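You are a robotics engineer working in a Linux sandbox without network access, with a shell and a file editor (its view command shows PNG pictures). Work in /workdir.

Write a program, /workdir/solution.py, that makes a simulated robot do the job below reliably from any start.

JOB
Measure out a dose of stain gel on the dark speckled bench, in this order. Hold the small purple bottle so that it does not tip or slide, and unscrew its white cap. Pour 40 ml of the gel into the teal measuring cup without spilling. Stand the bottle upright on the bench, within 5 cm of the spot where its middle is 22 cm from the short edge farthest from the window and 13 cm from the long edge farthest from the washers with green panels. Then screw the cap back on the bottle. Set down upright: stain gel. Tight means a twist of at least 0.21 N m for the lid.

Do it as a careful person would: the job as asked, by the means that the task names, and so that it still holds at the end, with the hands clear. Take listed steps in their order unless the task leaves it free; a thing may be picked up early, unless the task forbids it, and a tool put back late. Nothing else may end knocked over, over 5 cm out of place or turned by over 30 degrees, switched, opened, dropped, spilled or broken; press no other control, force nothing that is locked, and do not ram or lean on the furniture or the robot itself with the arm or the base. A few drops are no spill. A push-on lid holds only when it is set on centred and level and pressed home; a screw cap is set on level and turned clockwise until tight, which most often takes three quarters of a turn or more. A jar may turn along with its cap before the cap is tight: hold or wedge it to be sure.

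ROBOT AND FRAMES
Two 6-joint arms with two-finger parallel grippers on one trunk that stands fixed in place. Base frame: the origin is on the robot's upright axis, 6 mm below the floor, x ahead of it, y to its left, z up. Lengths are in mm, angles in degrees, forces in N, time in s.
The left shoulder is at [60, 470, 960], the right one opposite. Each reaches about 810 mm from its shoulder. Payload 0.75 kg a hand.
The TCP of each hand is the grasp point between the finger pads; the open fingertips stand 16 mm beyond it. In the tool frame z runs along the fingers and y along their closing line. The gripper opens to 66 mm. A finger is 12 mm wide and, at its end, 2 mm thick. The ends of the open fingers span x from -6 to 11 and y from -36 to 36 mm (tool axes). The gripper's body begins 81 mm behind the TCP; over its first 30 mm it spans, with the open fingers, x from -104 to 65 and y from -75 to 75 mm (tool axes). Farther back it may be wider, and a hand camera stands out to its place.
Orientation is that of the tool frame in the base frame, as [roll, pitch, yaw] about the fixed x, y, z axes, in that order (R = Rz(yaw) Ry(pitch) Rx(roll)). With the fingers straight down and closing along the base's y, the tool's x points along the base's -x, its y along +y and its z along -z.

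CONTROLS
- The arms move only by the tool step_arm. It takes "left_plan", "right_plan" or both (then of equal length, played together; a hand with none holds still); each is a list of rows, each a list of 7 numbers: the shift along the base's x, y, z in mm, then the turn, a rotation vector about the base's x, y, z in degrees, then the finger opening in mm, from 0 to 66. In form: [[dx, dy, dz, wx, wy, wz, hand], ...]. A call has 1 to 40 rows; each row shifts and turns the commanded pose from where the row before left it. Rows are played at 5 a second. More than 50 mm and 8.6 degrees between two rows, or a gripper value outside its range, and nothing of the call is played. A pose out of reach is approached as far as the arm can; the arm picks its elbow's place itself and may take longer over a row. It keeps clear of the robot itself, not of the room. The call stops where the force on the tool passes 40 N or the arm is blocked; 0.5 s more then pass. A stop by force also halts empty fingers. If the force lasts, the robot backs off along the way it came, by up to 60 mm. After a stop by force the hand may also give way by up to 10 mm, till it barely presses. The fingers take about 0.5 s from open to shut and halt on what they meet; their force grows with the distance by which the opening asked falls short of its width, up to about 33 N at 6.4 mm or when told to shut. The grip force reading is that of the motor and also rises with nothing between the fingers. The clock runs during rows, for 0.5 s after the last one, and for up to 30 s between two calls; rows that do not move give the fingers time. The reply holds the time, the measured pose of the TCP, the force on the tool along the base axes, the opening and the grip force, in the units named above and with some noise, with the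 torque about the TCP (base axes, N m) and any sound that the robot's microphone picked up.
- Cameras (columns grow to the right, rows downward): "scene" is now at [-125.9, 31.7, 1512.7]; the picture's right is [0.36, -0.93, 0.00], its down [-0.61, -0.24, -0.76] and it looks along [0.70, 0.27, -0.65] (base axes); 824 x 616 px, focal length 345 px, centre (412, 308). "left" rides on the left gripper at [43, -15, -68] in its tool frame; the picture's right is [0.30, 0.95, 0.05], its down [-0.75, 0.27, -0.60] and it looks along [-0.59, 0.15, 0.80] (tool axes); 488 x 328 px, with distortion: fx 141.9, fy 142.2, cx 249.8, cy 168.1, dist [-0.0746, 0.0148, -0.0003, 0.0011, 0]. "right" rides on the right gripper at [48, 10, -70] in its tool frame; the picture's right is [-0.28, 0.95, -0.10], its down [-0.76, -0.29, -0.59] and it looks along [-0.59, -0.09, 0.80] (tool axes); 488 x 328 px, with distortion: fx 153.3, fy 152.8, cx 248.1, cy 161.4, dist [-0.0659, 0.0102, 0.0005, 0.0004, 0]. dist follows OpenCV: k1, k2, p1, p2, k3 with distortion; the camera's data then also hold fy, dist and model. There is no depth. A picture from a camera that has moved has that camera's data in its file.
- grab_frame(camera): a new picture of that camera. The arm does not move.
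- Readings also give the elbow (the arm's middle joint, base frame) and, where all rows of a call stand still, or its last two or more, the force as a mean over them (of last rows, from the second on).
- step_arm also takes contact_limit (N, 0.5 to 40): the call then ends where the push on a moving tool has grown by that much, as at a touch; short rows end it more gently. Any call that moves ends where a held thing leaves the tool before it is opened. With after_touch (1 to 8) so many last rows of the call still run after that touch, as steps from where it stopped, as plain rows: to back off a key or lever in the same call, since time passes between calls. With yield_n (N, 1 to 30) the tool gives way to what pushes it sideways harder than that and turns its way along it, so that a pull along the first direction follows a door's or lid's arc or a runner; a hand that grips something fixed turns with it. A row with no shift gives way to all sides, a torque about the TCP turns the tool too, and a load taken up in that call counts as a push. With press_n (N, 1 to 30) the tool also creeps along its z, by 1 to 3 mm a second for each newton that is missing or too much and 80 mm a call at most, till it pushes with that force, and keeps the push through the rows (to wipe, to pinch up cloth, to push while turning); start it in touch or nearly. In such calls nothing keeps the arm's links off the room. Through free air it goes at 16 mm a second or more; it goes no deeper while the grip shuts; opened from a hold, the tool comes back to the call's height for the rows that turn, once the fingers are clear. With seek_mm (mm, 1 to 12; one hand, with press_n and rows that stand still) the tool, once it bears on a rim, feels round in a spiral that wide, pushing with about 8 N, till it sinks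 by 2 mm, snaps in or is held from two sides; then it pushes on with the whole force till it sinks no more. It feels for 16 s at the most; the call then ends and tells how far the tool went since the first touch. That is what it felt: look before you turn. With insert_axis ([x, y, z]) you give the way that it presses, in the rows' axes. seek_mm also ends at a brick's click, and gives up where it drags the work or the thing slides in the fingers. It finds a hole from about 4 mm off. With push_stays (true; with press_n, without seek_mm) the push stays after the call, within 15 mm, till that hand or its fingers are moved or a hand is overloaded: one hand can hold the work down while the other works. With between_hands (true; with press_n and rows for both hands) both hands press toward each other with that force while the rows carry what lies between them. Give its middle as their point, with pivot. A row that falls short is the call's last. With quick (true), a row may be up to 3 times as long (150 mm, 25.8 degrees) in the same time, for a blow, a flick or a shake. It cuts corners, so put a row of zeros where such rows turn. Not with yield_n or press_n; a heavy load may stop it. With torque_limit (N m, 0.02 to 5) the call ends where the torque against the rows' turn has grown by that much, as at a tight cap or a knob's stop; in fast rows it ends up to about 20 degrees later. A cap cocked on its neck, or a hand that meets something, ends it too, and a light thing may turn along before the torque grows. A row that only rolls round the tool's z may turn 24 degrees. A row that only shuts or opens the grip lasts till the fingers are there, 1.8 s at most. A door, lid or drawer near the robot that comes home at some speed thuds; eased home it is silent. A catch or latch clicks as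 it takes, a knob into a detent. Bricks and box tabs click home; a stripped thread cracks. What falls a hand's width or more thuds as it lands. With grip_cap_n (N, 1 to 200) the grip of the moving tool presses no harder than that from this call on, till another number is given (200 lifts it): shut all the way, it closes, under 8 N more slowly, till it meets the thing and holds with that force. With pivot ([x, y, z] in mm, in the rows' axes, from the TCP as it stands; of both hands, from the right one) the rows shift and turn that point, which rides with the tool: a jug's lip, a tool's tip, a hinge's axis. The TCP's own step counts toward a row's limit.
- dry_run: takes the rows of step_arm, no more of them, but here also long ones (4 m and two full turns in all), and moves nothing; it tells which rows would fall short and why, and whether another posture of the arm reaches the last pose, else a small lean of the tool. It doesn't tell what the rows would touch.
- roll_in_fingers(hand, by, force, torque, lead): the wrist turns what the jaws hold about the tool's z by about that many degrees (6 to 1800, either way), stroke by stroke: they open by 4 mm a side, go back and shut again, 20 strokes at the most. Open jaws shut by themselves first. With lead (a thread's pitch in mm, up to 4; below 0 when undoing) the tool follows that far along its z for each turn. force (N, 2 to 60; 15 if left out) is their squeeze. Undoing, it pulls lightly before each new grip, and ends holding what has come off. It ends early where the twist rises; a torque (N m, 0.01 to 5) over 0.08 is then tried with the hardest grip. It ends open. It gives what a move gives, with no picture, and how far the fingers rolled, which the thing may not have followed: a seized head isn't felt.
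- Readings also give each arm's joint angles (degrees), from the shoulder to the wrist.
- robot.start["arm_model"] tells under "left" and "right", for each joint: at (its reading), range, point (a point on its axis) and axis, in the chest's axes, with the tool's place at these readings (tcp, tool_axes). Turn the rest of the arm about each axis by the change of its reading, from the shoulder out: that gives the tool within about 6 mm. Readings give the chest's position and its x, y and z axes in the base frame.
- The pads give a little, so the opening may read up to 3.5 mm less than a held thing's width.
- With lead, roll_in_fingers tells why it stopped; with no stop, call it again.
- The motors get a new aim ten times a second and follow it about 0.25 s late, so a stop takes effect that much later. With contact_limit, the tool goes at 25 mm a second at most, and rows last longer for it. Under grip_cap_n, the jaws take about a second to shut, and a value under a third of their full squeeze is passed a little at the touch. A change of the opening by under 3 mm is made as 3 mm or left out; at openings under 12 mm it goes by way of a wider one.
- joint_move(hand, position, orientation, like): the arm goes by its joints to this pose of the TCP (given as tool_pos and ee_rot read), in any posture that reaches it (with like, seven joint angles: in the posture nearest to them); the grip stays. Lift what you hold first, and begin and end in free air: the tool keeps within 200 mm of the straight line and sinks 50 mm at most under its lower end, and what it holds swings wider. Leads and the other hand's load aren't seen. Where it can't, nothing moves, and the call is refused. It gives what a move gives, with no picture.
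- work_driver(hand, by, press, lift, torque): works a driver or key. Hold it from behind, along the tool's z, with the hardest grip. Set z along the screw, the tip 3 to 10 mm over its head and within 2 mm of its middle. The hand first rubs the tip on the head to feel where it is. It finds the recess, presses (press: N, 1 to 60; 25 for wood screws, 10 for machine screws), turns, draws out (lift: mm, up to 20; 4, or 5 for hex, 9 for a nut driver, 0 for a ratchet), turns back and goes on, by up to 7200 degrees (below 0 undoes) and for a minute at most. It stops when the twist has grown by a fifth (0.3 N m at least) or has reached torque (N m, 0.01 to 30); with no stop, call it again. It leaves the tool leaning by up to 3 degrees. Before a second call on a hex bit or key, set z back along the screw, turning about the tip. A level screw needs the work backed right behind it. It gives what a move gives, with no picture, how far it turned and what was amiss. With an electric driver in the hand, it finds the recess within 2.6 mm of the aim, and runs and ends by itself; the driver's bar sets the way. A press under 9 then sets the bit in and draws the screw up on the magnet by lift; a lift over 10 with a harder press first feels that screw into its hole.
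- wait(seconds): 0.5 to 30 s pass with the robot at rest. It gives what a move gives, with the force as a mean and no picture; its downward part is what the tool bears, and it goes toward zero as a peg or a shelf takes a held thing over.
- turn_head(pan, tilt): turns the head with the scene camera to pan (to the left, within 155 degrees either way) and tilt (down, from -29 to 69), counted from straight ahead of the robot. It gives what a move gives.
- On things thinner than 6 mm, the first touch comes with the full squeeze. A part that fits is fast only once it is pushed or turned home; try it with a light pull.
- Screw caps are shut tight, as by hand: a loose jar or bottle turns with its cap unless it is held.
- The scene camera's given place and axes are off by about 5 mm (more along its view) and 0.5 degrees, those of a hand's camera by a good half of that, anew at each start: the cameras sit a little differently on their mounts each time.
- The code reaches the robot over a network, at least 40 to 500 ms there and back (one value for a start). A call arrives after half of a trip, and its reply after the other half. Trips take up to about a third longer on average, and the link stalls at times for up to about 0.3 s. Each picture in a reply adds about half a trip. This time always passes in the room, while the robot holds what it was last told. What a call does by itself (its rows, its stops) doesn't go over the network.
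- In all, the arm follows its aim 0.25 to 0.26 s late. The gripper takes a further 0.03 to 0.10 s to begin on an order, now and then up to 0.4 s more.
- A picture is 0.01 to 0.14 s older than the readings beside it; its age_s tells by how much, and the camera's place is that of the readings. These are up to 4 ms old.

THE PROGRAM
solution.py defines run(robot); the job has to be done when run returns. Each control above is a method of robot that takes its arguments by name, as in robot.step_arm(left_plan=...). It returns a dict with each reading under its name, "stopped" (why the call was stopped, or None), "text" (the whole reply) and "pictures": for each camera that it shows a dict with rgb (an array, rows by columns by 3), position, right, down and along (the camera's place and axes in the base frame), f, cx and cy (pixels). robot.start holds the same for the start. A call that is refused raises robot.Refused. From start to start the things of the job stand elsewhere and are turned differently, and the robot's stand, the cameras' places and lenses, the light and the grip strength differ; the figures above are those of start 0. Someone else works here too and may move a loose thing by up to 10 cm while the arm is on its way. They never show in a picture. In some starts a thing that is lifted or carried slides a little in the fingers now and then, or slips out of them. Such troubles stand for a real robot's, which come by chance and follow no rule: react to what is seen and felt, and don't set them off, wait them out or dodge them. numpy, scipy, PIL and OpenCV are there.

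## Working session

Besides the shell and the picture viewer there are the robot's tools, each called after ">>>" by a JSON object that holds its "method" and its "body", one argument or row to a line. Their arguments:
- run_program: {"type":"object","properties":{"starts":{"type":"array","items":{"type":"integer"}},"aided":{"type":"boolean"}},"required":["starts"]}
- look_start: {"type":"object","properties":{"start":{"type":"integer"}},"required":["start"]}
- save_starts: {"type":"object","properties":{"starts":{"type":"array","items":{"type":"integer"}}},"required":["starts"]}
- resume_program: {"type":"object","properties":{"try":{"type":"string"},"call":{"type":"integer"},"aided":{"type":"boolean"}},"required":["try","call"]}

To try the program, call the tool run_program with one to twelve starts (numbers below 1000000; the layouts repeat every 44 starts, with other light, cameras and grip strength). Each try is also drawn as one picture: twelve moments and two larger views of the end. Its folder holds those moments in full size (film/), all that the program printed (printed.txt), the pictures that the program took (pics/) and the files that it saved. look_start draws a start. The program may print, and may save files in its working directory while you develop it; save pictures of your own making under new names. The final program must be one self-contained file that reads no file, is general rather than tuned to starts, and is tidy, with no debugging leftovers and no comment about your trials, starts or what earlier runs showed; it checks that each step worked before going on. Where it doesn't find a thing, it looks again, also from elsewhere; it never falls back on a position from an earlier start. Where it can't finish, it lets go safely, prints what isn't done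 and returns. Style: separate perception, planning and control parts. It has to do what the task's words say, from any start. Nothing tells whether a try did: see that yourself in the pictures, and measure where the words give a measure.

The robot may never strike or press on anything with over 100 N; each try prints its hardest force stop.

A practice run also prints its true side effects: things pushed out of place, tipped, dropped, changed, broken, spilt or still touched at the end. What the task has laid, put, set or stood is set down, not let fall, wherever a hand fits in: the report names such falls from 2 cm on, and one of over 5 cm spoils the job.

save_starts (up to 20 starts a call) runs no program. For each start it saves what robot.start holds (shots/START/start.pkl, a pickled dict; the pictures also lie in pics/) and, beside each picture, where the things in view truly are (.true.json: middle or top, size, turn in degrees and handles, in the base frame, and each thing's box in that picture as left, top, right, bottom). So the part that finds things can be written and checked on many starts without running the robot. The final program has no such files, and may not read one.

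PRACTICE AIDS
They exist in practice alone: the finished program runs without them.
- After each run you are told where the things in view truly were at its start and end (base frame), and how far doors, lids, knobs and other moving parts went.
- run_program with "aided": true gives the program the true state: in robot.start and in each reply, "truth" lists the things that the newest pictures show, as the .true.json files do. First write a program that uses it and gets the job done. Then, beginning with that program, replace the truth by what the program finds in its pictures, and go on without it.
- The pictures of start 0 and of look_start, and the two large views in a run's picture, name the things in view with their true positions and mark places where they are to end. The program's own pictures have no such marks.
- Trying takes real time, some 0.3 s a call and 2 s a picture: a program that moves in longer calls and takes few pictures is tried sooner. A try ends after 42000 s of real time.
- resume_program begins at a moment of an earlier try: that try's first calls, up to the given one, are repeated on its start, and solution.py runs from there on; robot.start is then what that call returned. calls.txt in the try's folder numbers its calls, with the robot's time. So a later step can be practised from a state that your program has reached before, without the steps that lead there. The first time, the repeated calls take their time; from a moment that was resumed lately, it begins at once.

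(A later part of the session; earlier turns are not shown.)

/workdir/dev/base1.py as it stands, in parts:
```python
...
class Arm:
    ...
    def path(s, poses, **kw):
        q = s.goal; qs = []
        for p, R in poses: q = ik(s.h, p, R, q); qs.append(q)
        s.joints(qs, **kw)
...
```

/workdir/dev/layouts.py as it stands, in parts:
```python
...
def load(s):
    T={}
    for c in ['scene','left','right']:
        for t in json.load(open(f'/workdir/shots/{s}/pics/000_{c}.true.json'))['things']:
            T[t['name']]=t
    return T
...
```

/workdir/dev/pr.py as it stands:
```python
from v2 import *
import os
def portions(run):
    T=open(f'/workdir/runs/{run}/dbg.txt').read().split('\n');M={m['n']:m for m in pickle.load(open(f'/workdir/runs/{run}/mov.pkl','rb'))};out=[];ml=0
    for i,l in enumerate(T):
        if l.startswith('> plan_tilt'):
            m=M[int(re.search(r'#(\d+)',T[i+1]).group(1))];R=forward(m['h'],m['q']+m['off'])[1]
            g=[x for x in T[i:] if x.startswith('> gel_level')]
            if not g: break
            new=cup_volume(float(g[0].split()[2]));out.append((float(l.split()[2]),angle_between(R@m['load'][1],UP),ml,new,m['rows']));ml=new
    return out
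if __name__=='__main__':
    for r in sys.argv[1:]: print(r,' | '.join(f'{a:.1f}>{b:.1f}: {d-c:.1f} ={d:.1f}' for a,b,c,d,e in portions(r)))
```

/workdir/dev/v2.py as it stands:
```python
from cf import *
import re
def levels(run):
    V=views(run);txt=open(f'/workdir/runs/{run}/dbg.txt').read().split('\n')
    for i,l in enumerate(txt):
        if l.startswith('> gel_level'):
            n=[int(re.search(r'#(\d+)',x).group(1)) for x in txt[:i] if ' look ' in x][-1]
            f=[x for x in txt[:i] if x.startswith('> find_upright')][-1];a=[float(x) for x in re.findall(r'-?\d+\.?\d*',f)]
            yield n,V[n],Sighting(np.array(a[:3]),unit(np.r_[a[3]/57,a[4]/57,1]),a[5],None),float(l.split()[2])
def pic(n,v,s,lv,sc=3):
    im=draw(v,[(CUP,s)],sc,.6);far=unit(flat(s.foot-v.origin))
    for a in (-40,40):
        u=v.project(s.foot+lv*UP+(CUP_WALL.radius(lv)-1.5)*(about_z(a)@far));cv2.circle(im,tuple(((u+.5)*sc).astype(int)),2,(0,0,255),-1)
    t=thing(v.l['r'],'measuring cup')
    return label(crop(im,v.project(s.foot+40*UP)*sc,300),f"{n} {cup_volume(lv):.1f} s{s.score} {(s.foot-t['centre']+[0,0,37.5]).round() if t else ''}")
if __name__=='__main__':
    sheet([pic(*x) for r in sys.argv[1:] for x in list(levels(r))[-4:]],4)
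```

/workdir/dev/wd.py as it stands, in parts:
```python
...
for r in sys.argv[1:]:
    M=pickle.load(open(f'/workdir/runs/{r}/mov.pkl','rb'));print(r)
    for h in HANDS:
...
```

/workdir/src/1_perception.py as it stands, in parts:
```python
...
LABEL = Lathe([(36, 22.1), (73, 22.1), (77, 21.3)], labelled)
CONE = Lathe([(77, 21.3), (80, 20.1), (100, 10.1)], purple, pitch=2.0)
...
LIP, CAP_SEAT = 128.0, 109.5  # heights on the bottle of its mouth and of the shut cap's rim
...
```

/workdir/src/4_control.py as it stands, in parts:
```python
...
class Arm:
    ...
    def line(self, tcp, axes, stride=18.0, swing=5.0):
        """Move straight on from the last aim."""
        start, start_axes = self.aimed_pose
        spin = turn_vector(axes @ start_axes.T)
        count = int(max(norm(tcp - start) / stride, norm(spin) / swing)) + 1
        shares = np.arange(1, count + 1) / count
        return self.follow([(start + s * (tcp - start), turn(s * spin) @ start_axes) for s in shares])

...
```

View /tmp/a.png

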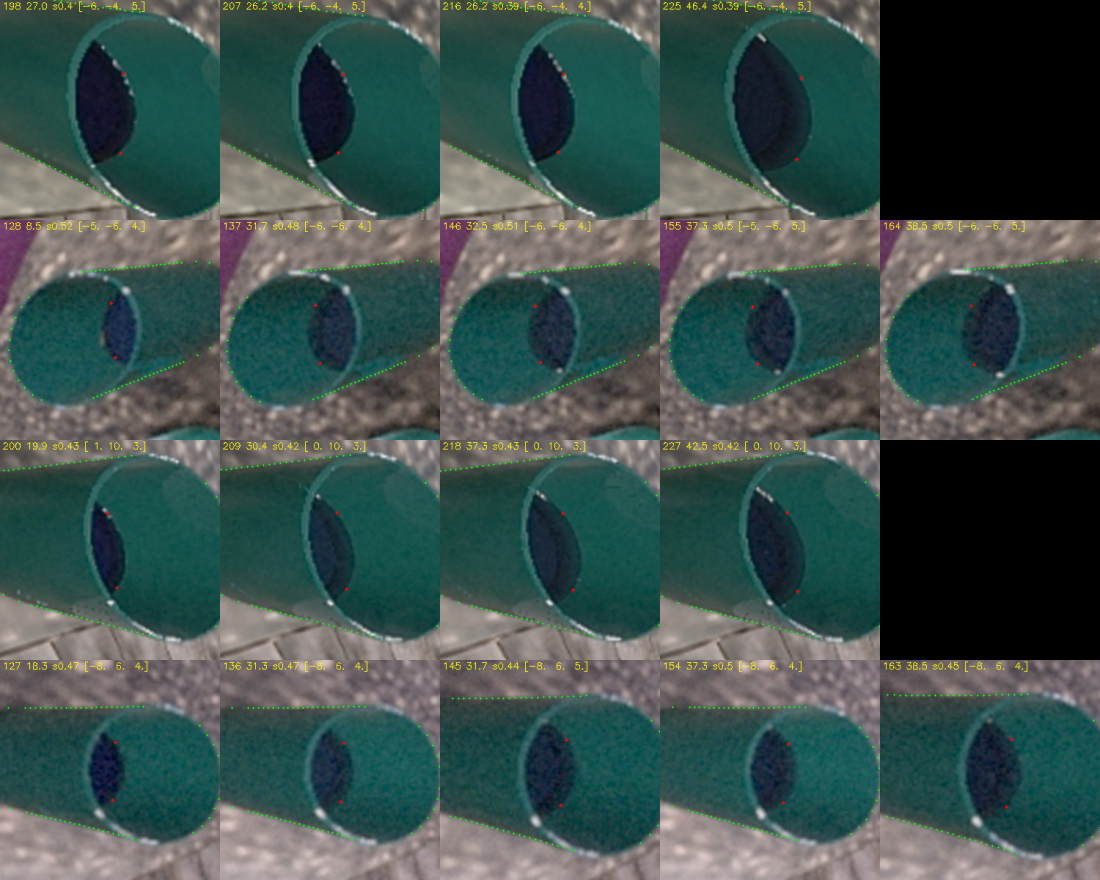

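```bash
cd /workdir/dev; cat > t_fl4.py <<'E'
from pr import *
if len(sys.argv)>1 or not os.path.exists('/tmp/por.pkl'):
    pickle.dump({r:portions(r) for r in sorted(os.listdir('/workdir/runs')) if r[:3]>='018' and os.path.exists(f'/workdir/runs/{r}/mov.pkl')},open('/tmp/por.pkl','wb'))
P={r:np.array(p) for r,p in pickle.load(open('/tmp/por.pkl','rb')).items() if len(p)>2}
def capacity(tilt,head=0.):
    heights=np.arange(2.5,LIP,1.);radii=np.interp(heights,*np.vstack([LABEL.profile[:2],CONE.profile]).T)-1.2;slope=np.radians(90-tilt)
    weir=LIP if tilt<90 else 100
    s=np.clip(((weir-heights)*np.tan(slope)-radii[-1]+head/np.cos(slope))/radii,-1,1)
    return ((radii**2*(np.arccos(-s)+s*np.sqrt(1-s*s)))[heights<weir]).sum()/1000
if __name__=='__main__':
    im=np.full((620,1000,3),255,np.uint8);rng=np.random.default_rng(1)
    X=lambda t:int((t-78)*44+20);Y=lambda v:int(590-v*12)
    for t in range(78,101,2): cv2.line(im,(X(t),0),(X(t),600),(225,)*3);cv2.putText(im,str(t),(X(t)-8,612),0,.4,(0,0,0))
    for v in range(0,50,10): cv2.line(im,(0,Y(v)),(1000,Y(v)),(225,)*3)
    for r,p in P.items():
        c=tuple(int(x) for x in rng.uniform(0,200,3));pts=[(X(b),Y(d)) for a,b,c0,d,e in p]
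        cv2.polylines(im,[np.array(pts)],False,c,1,cv2.LINE_AA)
        for q in pts: cv2.circle(im,q,3,c,-1)
        cv2.putText(im,r[9:],(pts[-1][0]-6,pts[-1][1]-8-int(rng.uniform(0,25))),0,.4,c)
    cv2.imwrite('/tmp/a.png',im);print([(t,round(capacity(t))) for t in range(78,101,2)],capacity(90,1)-capacity(90))
E
python t_fl4.py 1
```

```text
[(78, 89), (80, 79), (82, 69), (84, 58), (86, 47), (88, 37), (90, 27), (92, 21), (94, 15), (96, 10), (98, 7), (100, 5)] 3.4032698131340986
```

View /tmp/a.png

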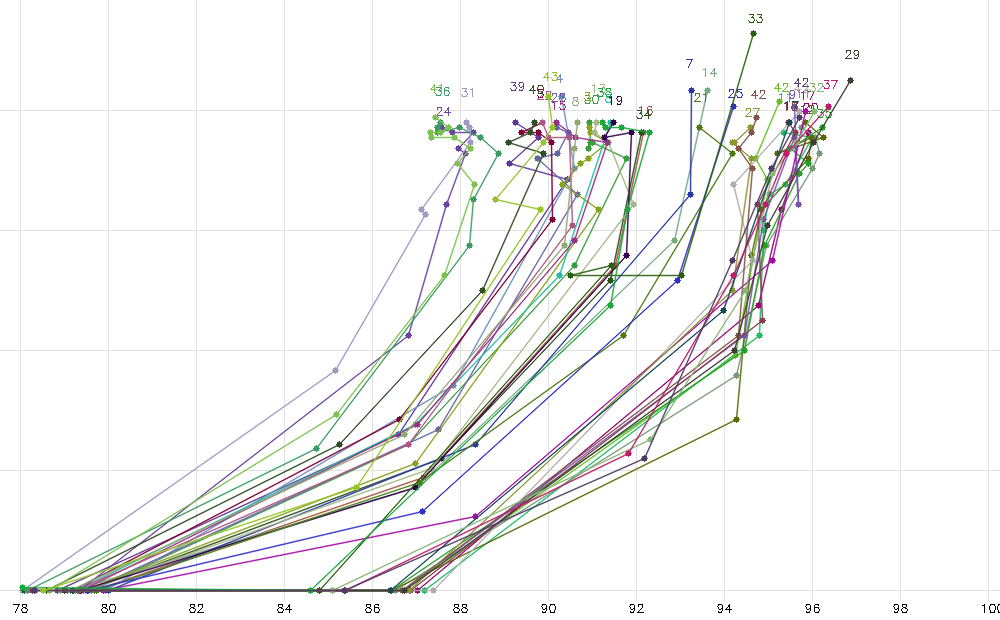

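```bash
cd /workdir; ls; wc -l src/*.py; cat src/3_planning.py
```

```text
dbg.txt
dev
pics
runs
shots
solution.py
src
start0
  123 src/0_geometry.py
  466 src/1_perception.py
   97 src/2_survey.py
  282 src/3_planning.py
  200 src/4_control.py
  685 src/5_job.py
 1853 total


# =============================================================================
# Planning
# =============================================================================

GOAL = np.array([220.0, 130.0, 0.0])  # from the bench's corner, along its long and its short edge
BODY_GRIP, BODY_PITCH, CAP_GRIP = 65.0, 10.0, 124.0
OPEN, AJAR = 66.0, 46.0
SHORT_STROKE, THREAD_LEAD = 20.0, 3.0
CARRY_LIFT, POUR_HEIGHT = 100.0, 112.0
LOOK_TILT, DRY_TILT, PEEK_TILT, LAST_TILT = 42.0, 58.0, 68.0, 105.0
FULL_BOTTLE, FLOW = 120.0, 4.0  # ml; ml in one tip for each mm that the gel stands over the lip

Load = namedtuple("Load", "foot axis")  # a held thing, in the tool frame
Pose = namedtuple("Pose", "cost tcp axes")
Grasp = namedtuple("Grasp", "cost foot heading")
Hold = namedtuple("Hold", "cost foot heading low high outer")  # a grasp with the other hand's headings
USUAL_LOAD = Load(-BODY_GRIP * UP @ side_grip(0.0, BODY_PITCH), UP @ side_grip(0.0, BODY_PITCH))


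def cheapest(plans):
    return min(plans, key=lambda plan: plan.cost)


def posts_at(feet, radius, height):
    """Upright cylinders as rows of (x, y, top, radius)."""
    feet = np.reshape(feet, (-1, 3))
    return np.column_stack([feet + height * UP, np.full(len(feet), radius)])


def finger_spheres(opening):
    finger = np.array([[2, 1, 8, 9], [4, 5, -20, 15], [20, 10, -48, 16], [-5, 12, -52, 17], [0, 17, -88, 26]])
    finger = finger + [0, opening / 2, 0, 0]
    return np.vstack([finger, finger * [1, -1, 1, 1]])


def hand_spheres(hand, opening):
    """Spheres that cover a gripper, as rows of (tool x, y, z, radius)."""
    body = [[0, 0, -115, 38], [0, 0, -165, 38], [0, 0, -215, 38], [-68, 0, -105, 40], [45, 14 * SIDE[hand], -80, 24]]
    return np.vstack([finger_spheres(opening), body])


def bottle_spheres(load):
    heights, radii = [8, 24, 40, 56, 72, 88, 104, 120], [23, 23, 23, 23, 22, 16, 13, 12]
    return np.column_stack([load.foot + np.outer(heights, load.axis), radii])


def clearance(spheres, tcp, axes, posts):
    centres = (tcp + spheres[:, :3] @ axes.T)[:, None]
    beside = np.maximum(norm(centres[..., :2] - posts[:, :2]) - posts[:, 3], 0.0)
    above = np.maximum(centres[..., 2] - posts[:, 2], 0.0)
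    return (np.hypot(beside, above) - spheres[:, 3:]).min()


def excess(value, easy, limit):
    """0 up to the easy value, 1 at the limit, and steeply more beyond it."""
    share = np.maximum((value - easy) / (limit - easy), 0.0)
    return share ** 4 + 20 * np.maximum(share - 1, 0.0)


def strain(hand, tcp, axes, posts, opening=OPEN):
    """How awkward a pose is: below 1 it can be used."""
    q, wrist = inverse(hand, tcp, axes), wrist_offset(hand, tcp, axes)
    return (excess(norm(wrist), 520, 594) + excess(norm(flat(wrist)), 230, 120)
            + excess(abs(q[3]), 110, 166) + excess(abs(q[5]), 120, 166)
            + excess(q[4], -26, -9) + excess(q[4], -70, -100)
            + excess(clearance(hand_spheres(hand, opening), tcp, axes, posts), 30, 2))


def body_grip(foot, heading, back=0.0, lift=0.0):
    return foot + about_z(heading) @ [-back, 0.0, BODY_GRIP + lift], side_grip(heading, BODY_PITCH)


def cap_grip(foot, heading, back=0.0, lift=0.0):
    return foot + about_z(heading) @ [-back, 0.0, CAP_GRIP + lift], side_grip(heading, 0.0)


def stroke_pitch(hand, cap):
    """Upward pitch of the fingers that keeps a stretched arm's wrist bent as it swings round the cap."""
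    bend = inverse(hand, cap, side_grip(bearing(cap - SHOULDER[hand]), 0.0))[4]
    return np.clip(-20.0 - bend, -10.0, 0.0)


def hover(hand, tcp, axes, height):
    """Joint angles at an easy reach, from which the hand can come down to a pose."""
    wrist = flat(wrist_offset(hand, tcp, axes))
    nearer = unit(wrist) * min(490.0 - norm(wrist), 0.0)
    return inverse(hand, flat(tcp) + nearer + height * UP, axes)


def headings_around(hand, foot, width):
    return bearing(foot - SHOULDER[hand]) + np.arange(-width, width + 1, 5.0)


def grasp_costs(hand, foot, posts):
    """Headings from which a hand might take the bottle's body, and how awkward each is."""
    headings = headings_around(hand, foot, 65)
    return headings, np.array([max(strain(hand, *body_grip(foot, h, back, lift), posts)
                                   for back, lift in ((0, 0), (55, 5), (0, 40))) for h in headings])


def plan_grasp(hand, foot, posts):
    headings, costs = grasp_costs(hand, foot, posts)
    costs = costs + 1e-4 * np.abs(headings - headings.mean())
    return Grasp(costs.min(), foot, headings[costs.argmin()])


def plan_hold(holder, foot, posts):
    """How one hand holds the bottle while the other swings round its cap, well clear of the first."""
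    turner, side = OTHER[holder], SIDE[holder]
    holds, hold_costs = grasp_costs(holder, foot, posts)
    turns = headings_around(turner, foot, 50)
    turn_costs = [strain(turner, *cap_grip(foot, h), posts, AJAR) for h in turns]
    raised_costs = [strain(turner, *cap_grip(foot, h, 0, 42), posts, AJAR) for h in turns]
    plans = []
    for low, high in itertools.combinations(range(len(turns)), 2):
        sweep = turns[high] - turns[low]
        if SHORT_STROKE - 1 < sweep < 66:
            inner, outer = (high, low) if side > 0 else (low, high)
            apart = side * (holds - turns[inner])
            costs = (hold_costs + max(*turn_costs[low:high + 1], raised_costs[outer]) + 0.5 * (20 / sweep) ** 2
                     + excess(apart, 120, 92) + excess(apart, 120, 180))
            plans.append(Hold(costs.min(), foot, holds[costs.argmin()], turns[low], turns[high], turns[outer]))
    return cheapest(plans)


def crowding(foot, posts):
    return excess((norm(foot[:2] - posts[:, :2]) - posts[:, 3]).min(), 60, 32)


def plan_at_goal(planner, hand, goal, posts):
    """The best grasp or hold at the goal or a little beside it."""
    feet = [goal] + [goal + about_z(a) @ [r, 0, 0] for r in (16.0, 32.0) for a in range(0, 360, 30)]
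    plans = [planner(hand, foot, posts) for foot in feet]
    return min(plans, key=lambda plan: plan.cost + crowding(plan.foot, posts) + (norm(plan.foot - goal) / 45) ** 2)


def is_free(foot, corner, room, posts):
    """Whether there is room for the bottle on the bench under a point."""
    return ((foot - corner) @ room)[:2].min() > 30 and crowding(foot, posts) < 1


def free_places(corner, room, posts):
    """Points all over the free end of the bench."""
    feet = corner + lattice(np.array([135.0, 135.0, 0.0]), [90, 90, 0], 45.0) @ room.T
    return [foot for foot in feet if crowding(foot, posts) < 0.02]


def plan_hold_aloft(holder, height, posts):
    """The best hold in the air, between the arms."""
    return cheapest(plan_hold(holder, foot, posts) for foot in lattice([400.0, 0.0, height], [60, 60, 0], 60.0))


def plan_lay_down(hand, places, posts):
    """A pose that brings the held cap down to the bench."""
    poses = [(place + 20 * UP, side_grip(heading, 42.0))
             for place in places for heading in headings_around(hand, place, 50)]
    return cheapest(Pose(max(strain(hand, tcp + lift * UP, axes, posts, AJAR) for lift in (0, 40)), tcp, axes)
                    for tcp, axes in poses)


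def survey_poses(hand, foot, posts):
    """Joint angles from which a hand's camera sees the bottle and the room in several ways."""
    stations = [(0, 5, 0, 140, 220), (20, 15, -70, 90, 180), (25, 22, 0, 90, 155),
                (0, 10, 0, 110, 170), (-25, 22, 0, 90, 155), (-20, 15, 70, 90, 180)]

    def poses(skew, retreat):
        middle = bearing(foot - SHOULDER[hand]) + skew
        origin = foot - about_z(middle) @ [retreat, 0.0, 0.0]
        return [(origin + about_z(middle + aside) @ [-back, 0.0, height], side_grip(middle + aside, pitch, roll))
                for aside, pitch, roll, back, height in stations]

    def cost(choice):
        return max(strain(hand, *pose, posts) for pose in poses(*choice)) + abs(choice[0]) / 200 + choice[1] / 300

    choices = itertools.product(SIDE[hand] * np.array([0, -20, -40, 20, 40]), range(0, 400, 30))
    return [inverse(hand, *pose) for pose in poses(*min(choices, key=cost))]


def upright_pose(load, foot, heading):
    """Tool pose that stands a held thing on a point."""
    axes = side_grip(heading, 0.0)
    axes = turn_onto(axes @ load.axis, UP) @ axes
    return foot - axes @ load.foot, axes


def hooking_poses(hand, load, axes, mouth, height):
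    """Tool poses that lean the cap, hook its low side over the neck, which centres it, and level it."""
    low = SIDE[hand] * unit(np.cross(axes[:, 2], UP))
    for aside, rise, lean in ((4, height, 14), (4, -5, 14), (-10, -9, 14), (-10, -13, 0), (0, -20, 0), (0, -28, 0)):
        leaning = turn(lean * np.cross(UP, low)) @ axes
        yield mouth + aside * low + rise * UP - leaning @ load.foot, leaning


def roll_to_tilt(hand, axes, load, tilt):
    """Roll about the tool's z that tilts the held bottle outward, this far from the vertical."""
    up = UP @ axes
    cos = (np.cos(np.radians(tilt)) - up[2] * load.axis[2]) / (norm(up[:2]) * norm(load.axis[:2]))
    return wrap(bearing(up) - bearing(load.axis) + SIDE[hand] * np.degrees(np.arccos(np.clip(cos, -1, 1))))


def tilted(hand, axes, load, tilt):
    return axes @ about_z(roll_to_tilt(hand, axes, load, tilt))


def pour_pose(hand, axes, load, cup):
    """Pose at the resting tilt from which a roll alone pours into the middle of the cup."""
    level = tilted(hand, axes, load, 88.0)
    lip = cup + POUR_HEIGHT * UP - 7.0 * level @ load.axis
    return lip - level @ (load.foot + LIP * load.axis), tilted(hand, axes, load, PEEK_TILT)


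def plan_pour(hand, load, cup, posts):
    plans = []
    for heading, pitch in itertools.product(headings_around(hand, cup, 50), (3.0, 9.0, 15.0)):
        tcp, axes = pour_pose(hand, side_grip(heading, pitch), load, cup)
        cost = max(strain(hand, tcp + lift * UP, tilted(hand, axes, load, tilt), posts, 42.0)
                   for lift, tilt in ((50, PEEK_TILT), (0, PEEK_TILT), (0, LAST_TILT)))
        inward = SIDE[hand] * wrap(heading - bearing(cup - SHOULDER[hand]))
        plans.append(Pose(cost + abs(inward + 12) / 200 + pitch / 300, tcp, axes))
    return cheapest(plans)


def sight_cost(view, tcp, axes, load, cup, depth):
    """How badly a hand camera sees the whole cup, and its far wall down to a height."""
    ring = np.array([about_z(a)[0] for a in range(0, 360, 30)])
    outline = np.vstack([cup + z * UP + CUP_WALL.radius(z) * ring for z in (0.0, CUP_RIM)])
    pixels = view.project(outline)
    margin = np.minimum(pixels, np.array(view.rgb.shape[1::-1]) - pixels).min() / view.focal[0]
    spheres = np.vstack([bottle_spheres(load), finger_spheres(42.0)])
    centres = tcp + spheres[:, :3] @ axes.T - view.origin
    free = (norm(np.cross(unit(outline - view.origin)[:, None], centres)) - spheres[:, 3]).min()
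    eye, wall = view.origin - cup, cup + 26.0 * unit(flat(cup - view.origin))
    lowest = CUP_RIM - 55.0 * (eye[2] - CUP_RIM) / max(norm(flat(eye)) - 30.0, 1.0)
    blur = 1.0 / norm(view.project(wall + 21 * UP) - view.project(wall + 20 * UP))
    return excess(margin, 0.14, -0.03) + excess(free, 8, -2) + excess(lowest, depth - 14, depth + 6) + blur / 4


def plan_peek(hand, view, load, cup, posts, near, tilt, depth):
    """Pose from which the pouring hand's camera looks past its tilted bottle into the cup."""
    sights = []
    for pitch in (8.0, 16.0, 23.0, 30.0, 37.0):
        axes = tilted(hand, side_grip(0.0, pitch), load, tilt)
        for aside, rise, reach in itertools.product(range(34, 59, 6), (0, 8, 16), (165, 190, 220, 255)):
            sight = axes @ turn([SIDE[hand] * aside, 0, 0]) @ about_y(-rise)[:, 2]
            tcp = cup + 30 * UP - reach * sight - axes @ view.mount[0]
            cost = sight_cost(view.carried(tcp, axes), tcp, axes, load, cup, depth)
            sights.append(Pose(cost + excess(clearance(bottle_spheres(load), tcp, axes, posts), 40, 10), tcp, axes))
    plans = []
    for sight in sorted(sights, key=lambda pose: pose.cost)[:50]:
        for heading in headings_around(hand, cup, 40):
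            tcp, axes = cup + about_z(heading) @ (sight.tcp - cup), about_z(heading) @ sight.axes
            detour = np.abs(inverse(hand, tcp, axes) - near).max() / 400
            plans.append(Pose(sight.cost + strain(hand, tcp, axes, posts, 42.0) + detour, tcp, axes))
    return cheapest(plans)


def outflow(content, tilt):
    """Millilitres that one tip to a tilt lets out: the gel flows the faster the higher it stands over the lip."""
    heights, heads = np.arange(2.5, LIP, 1.0), np.arange(0.0, 60.0, 0.5)
    radii = np.interp(heights, *np.vstack([LABEL.profile[:2], CONE.profile]).T) - 1.2
    slope = np.radians(90.0 - tilt)
    surface = np.clip(((LIP - heights) * np.tan(slope) - radii[-1] + heads[:, None] / np.cos(slope)) / radii, -1, 1)
    volumes = (radii ** 2 * (np.arccos(-surface) + surface * np.sqrt(1 - surface ** 2))).sum(1) / 1000
    left = content
    for _ in range(20):
        left = left - FLOW * np.interp(left, volumes, heads) / 20
    return content - left


def content_after(tilt, amount):
    """The most gel that can be left in the bottle after a tip to a tilt has let this amount out."""
    contents = np.arange(amount, amount + FULL_BOTTLE, 0.25)
    return contents[outflow(contents, tilt) <= amount + 0.1].max() - amount


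def plan_tilt(content, missing):
    """The tilt for the next portion; the more is missing, the more of it is left for later portions."""
    portion = missing - 0.2 - max(0.42 * (missing - 3), 0.0)
    tilts = np.arange(PEEK_TILT + 5, LAST_TILT, 0.25)
    return tilts[[outflow(max(content, missing + 3), tilt) <= portion for tilt in tilts]].max(initial=tilts[0])
```

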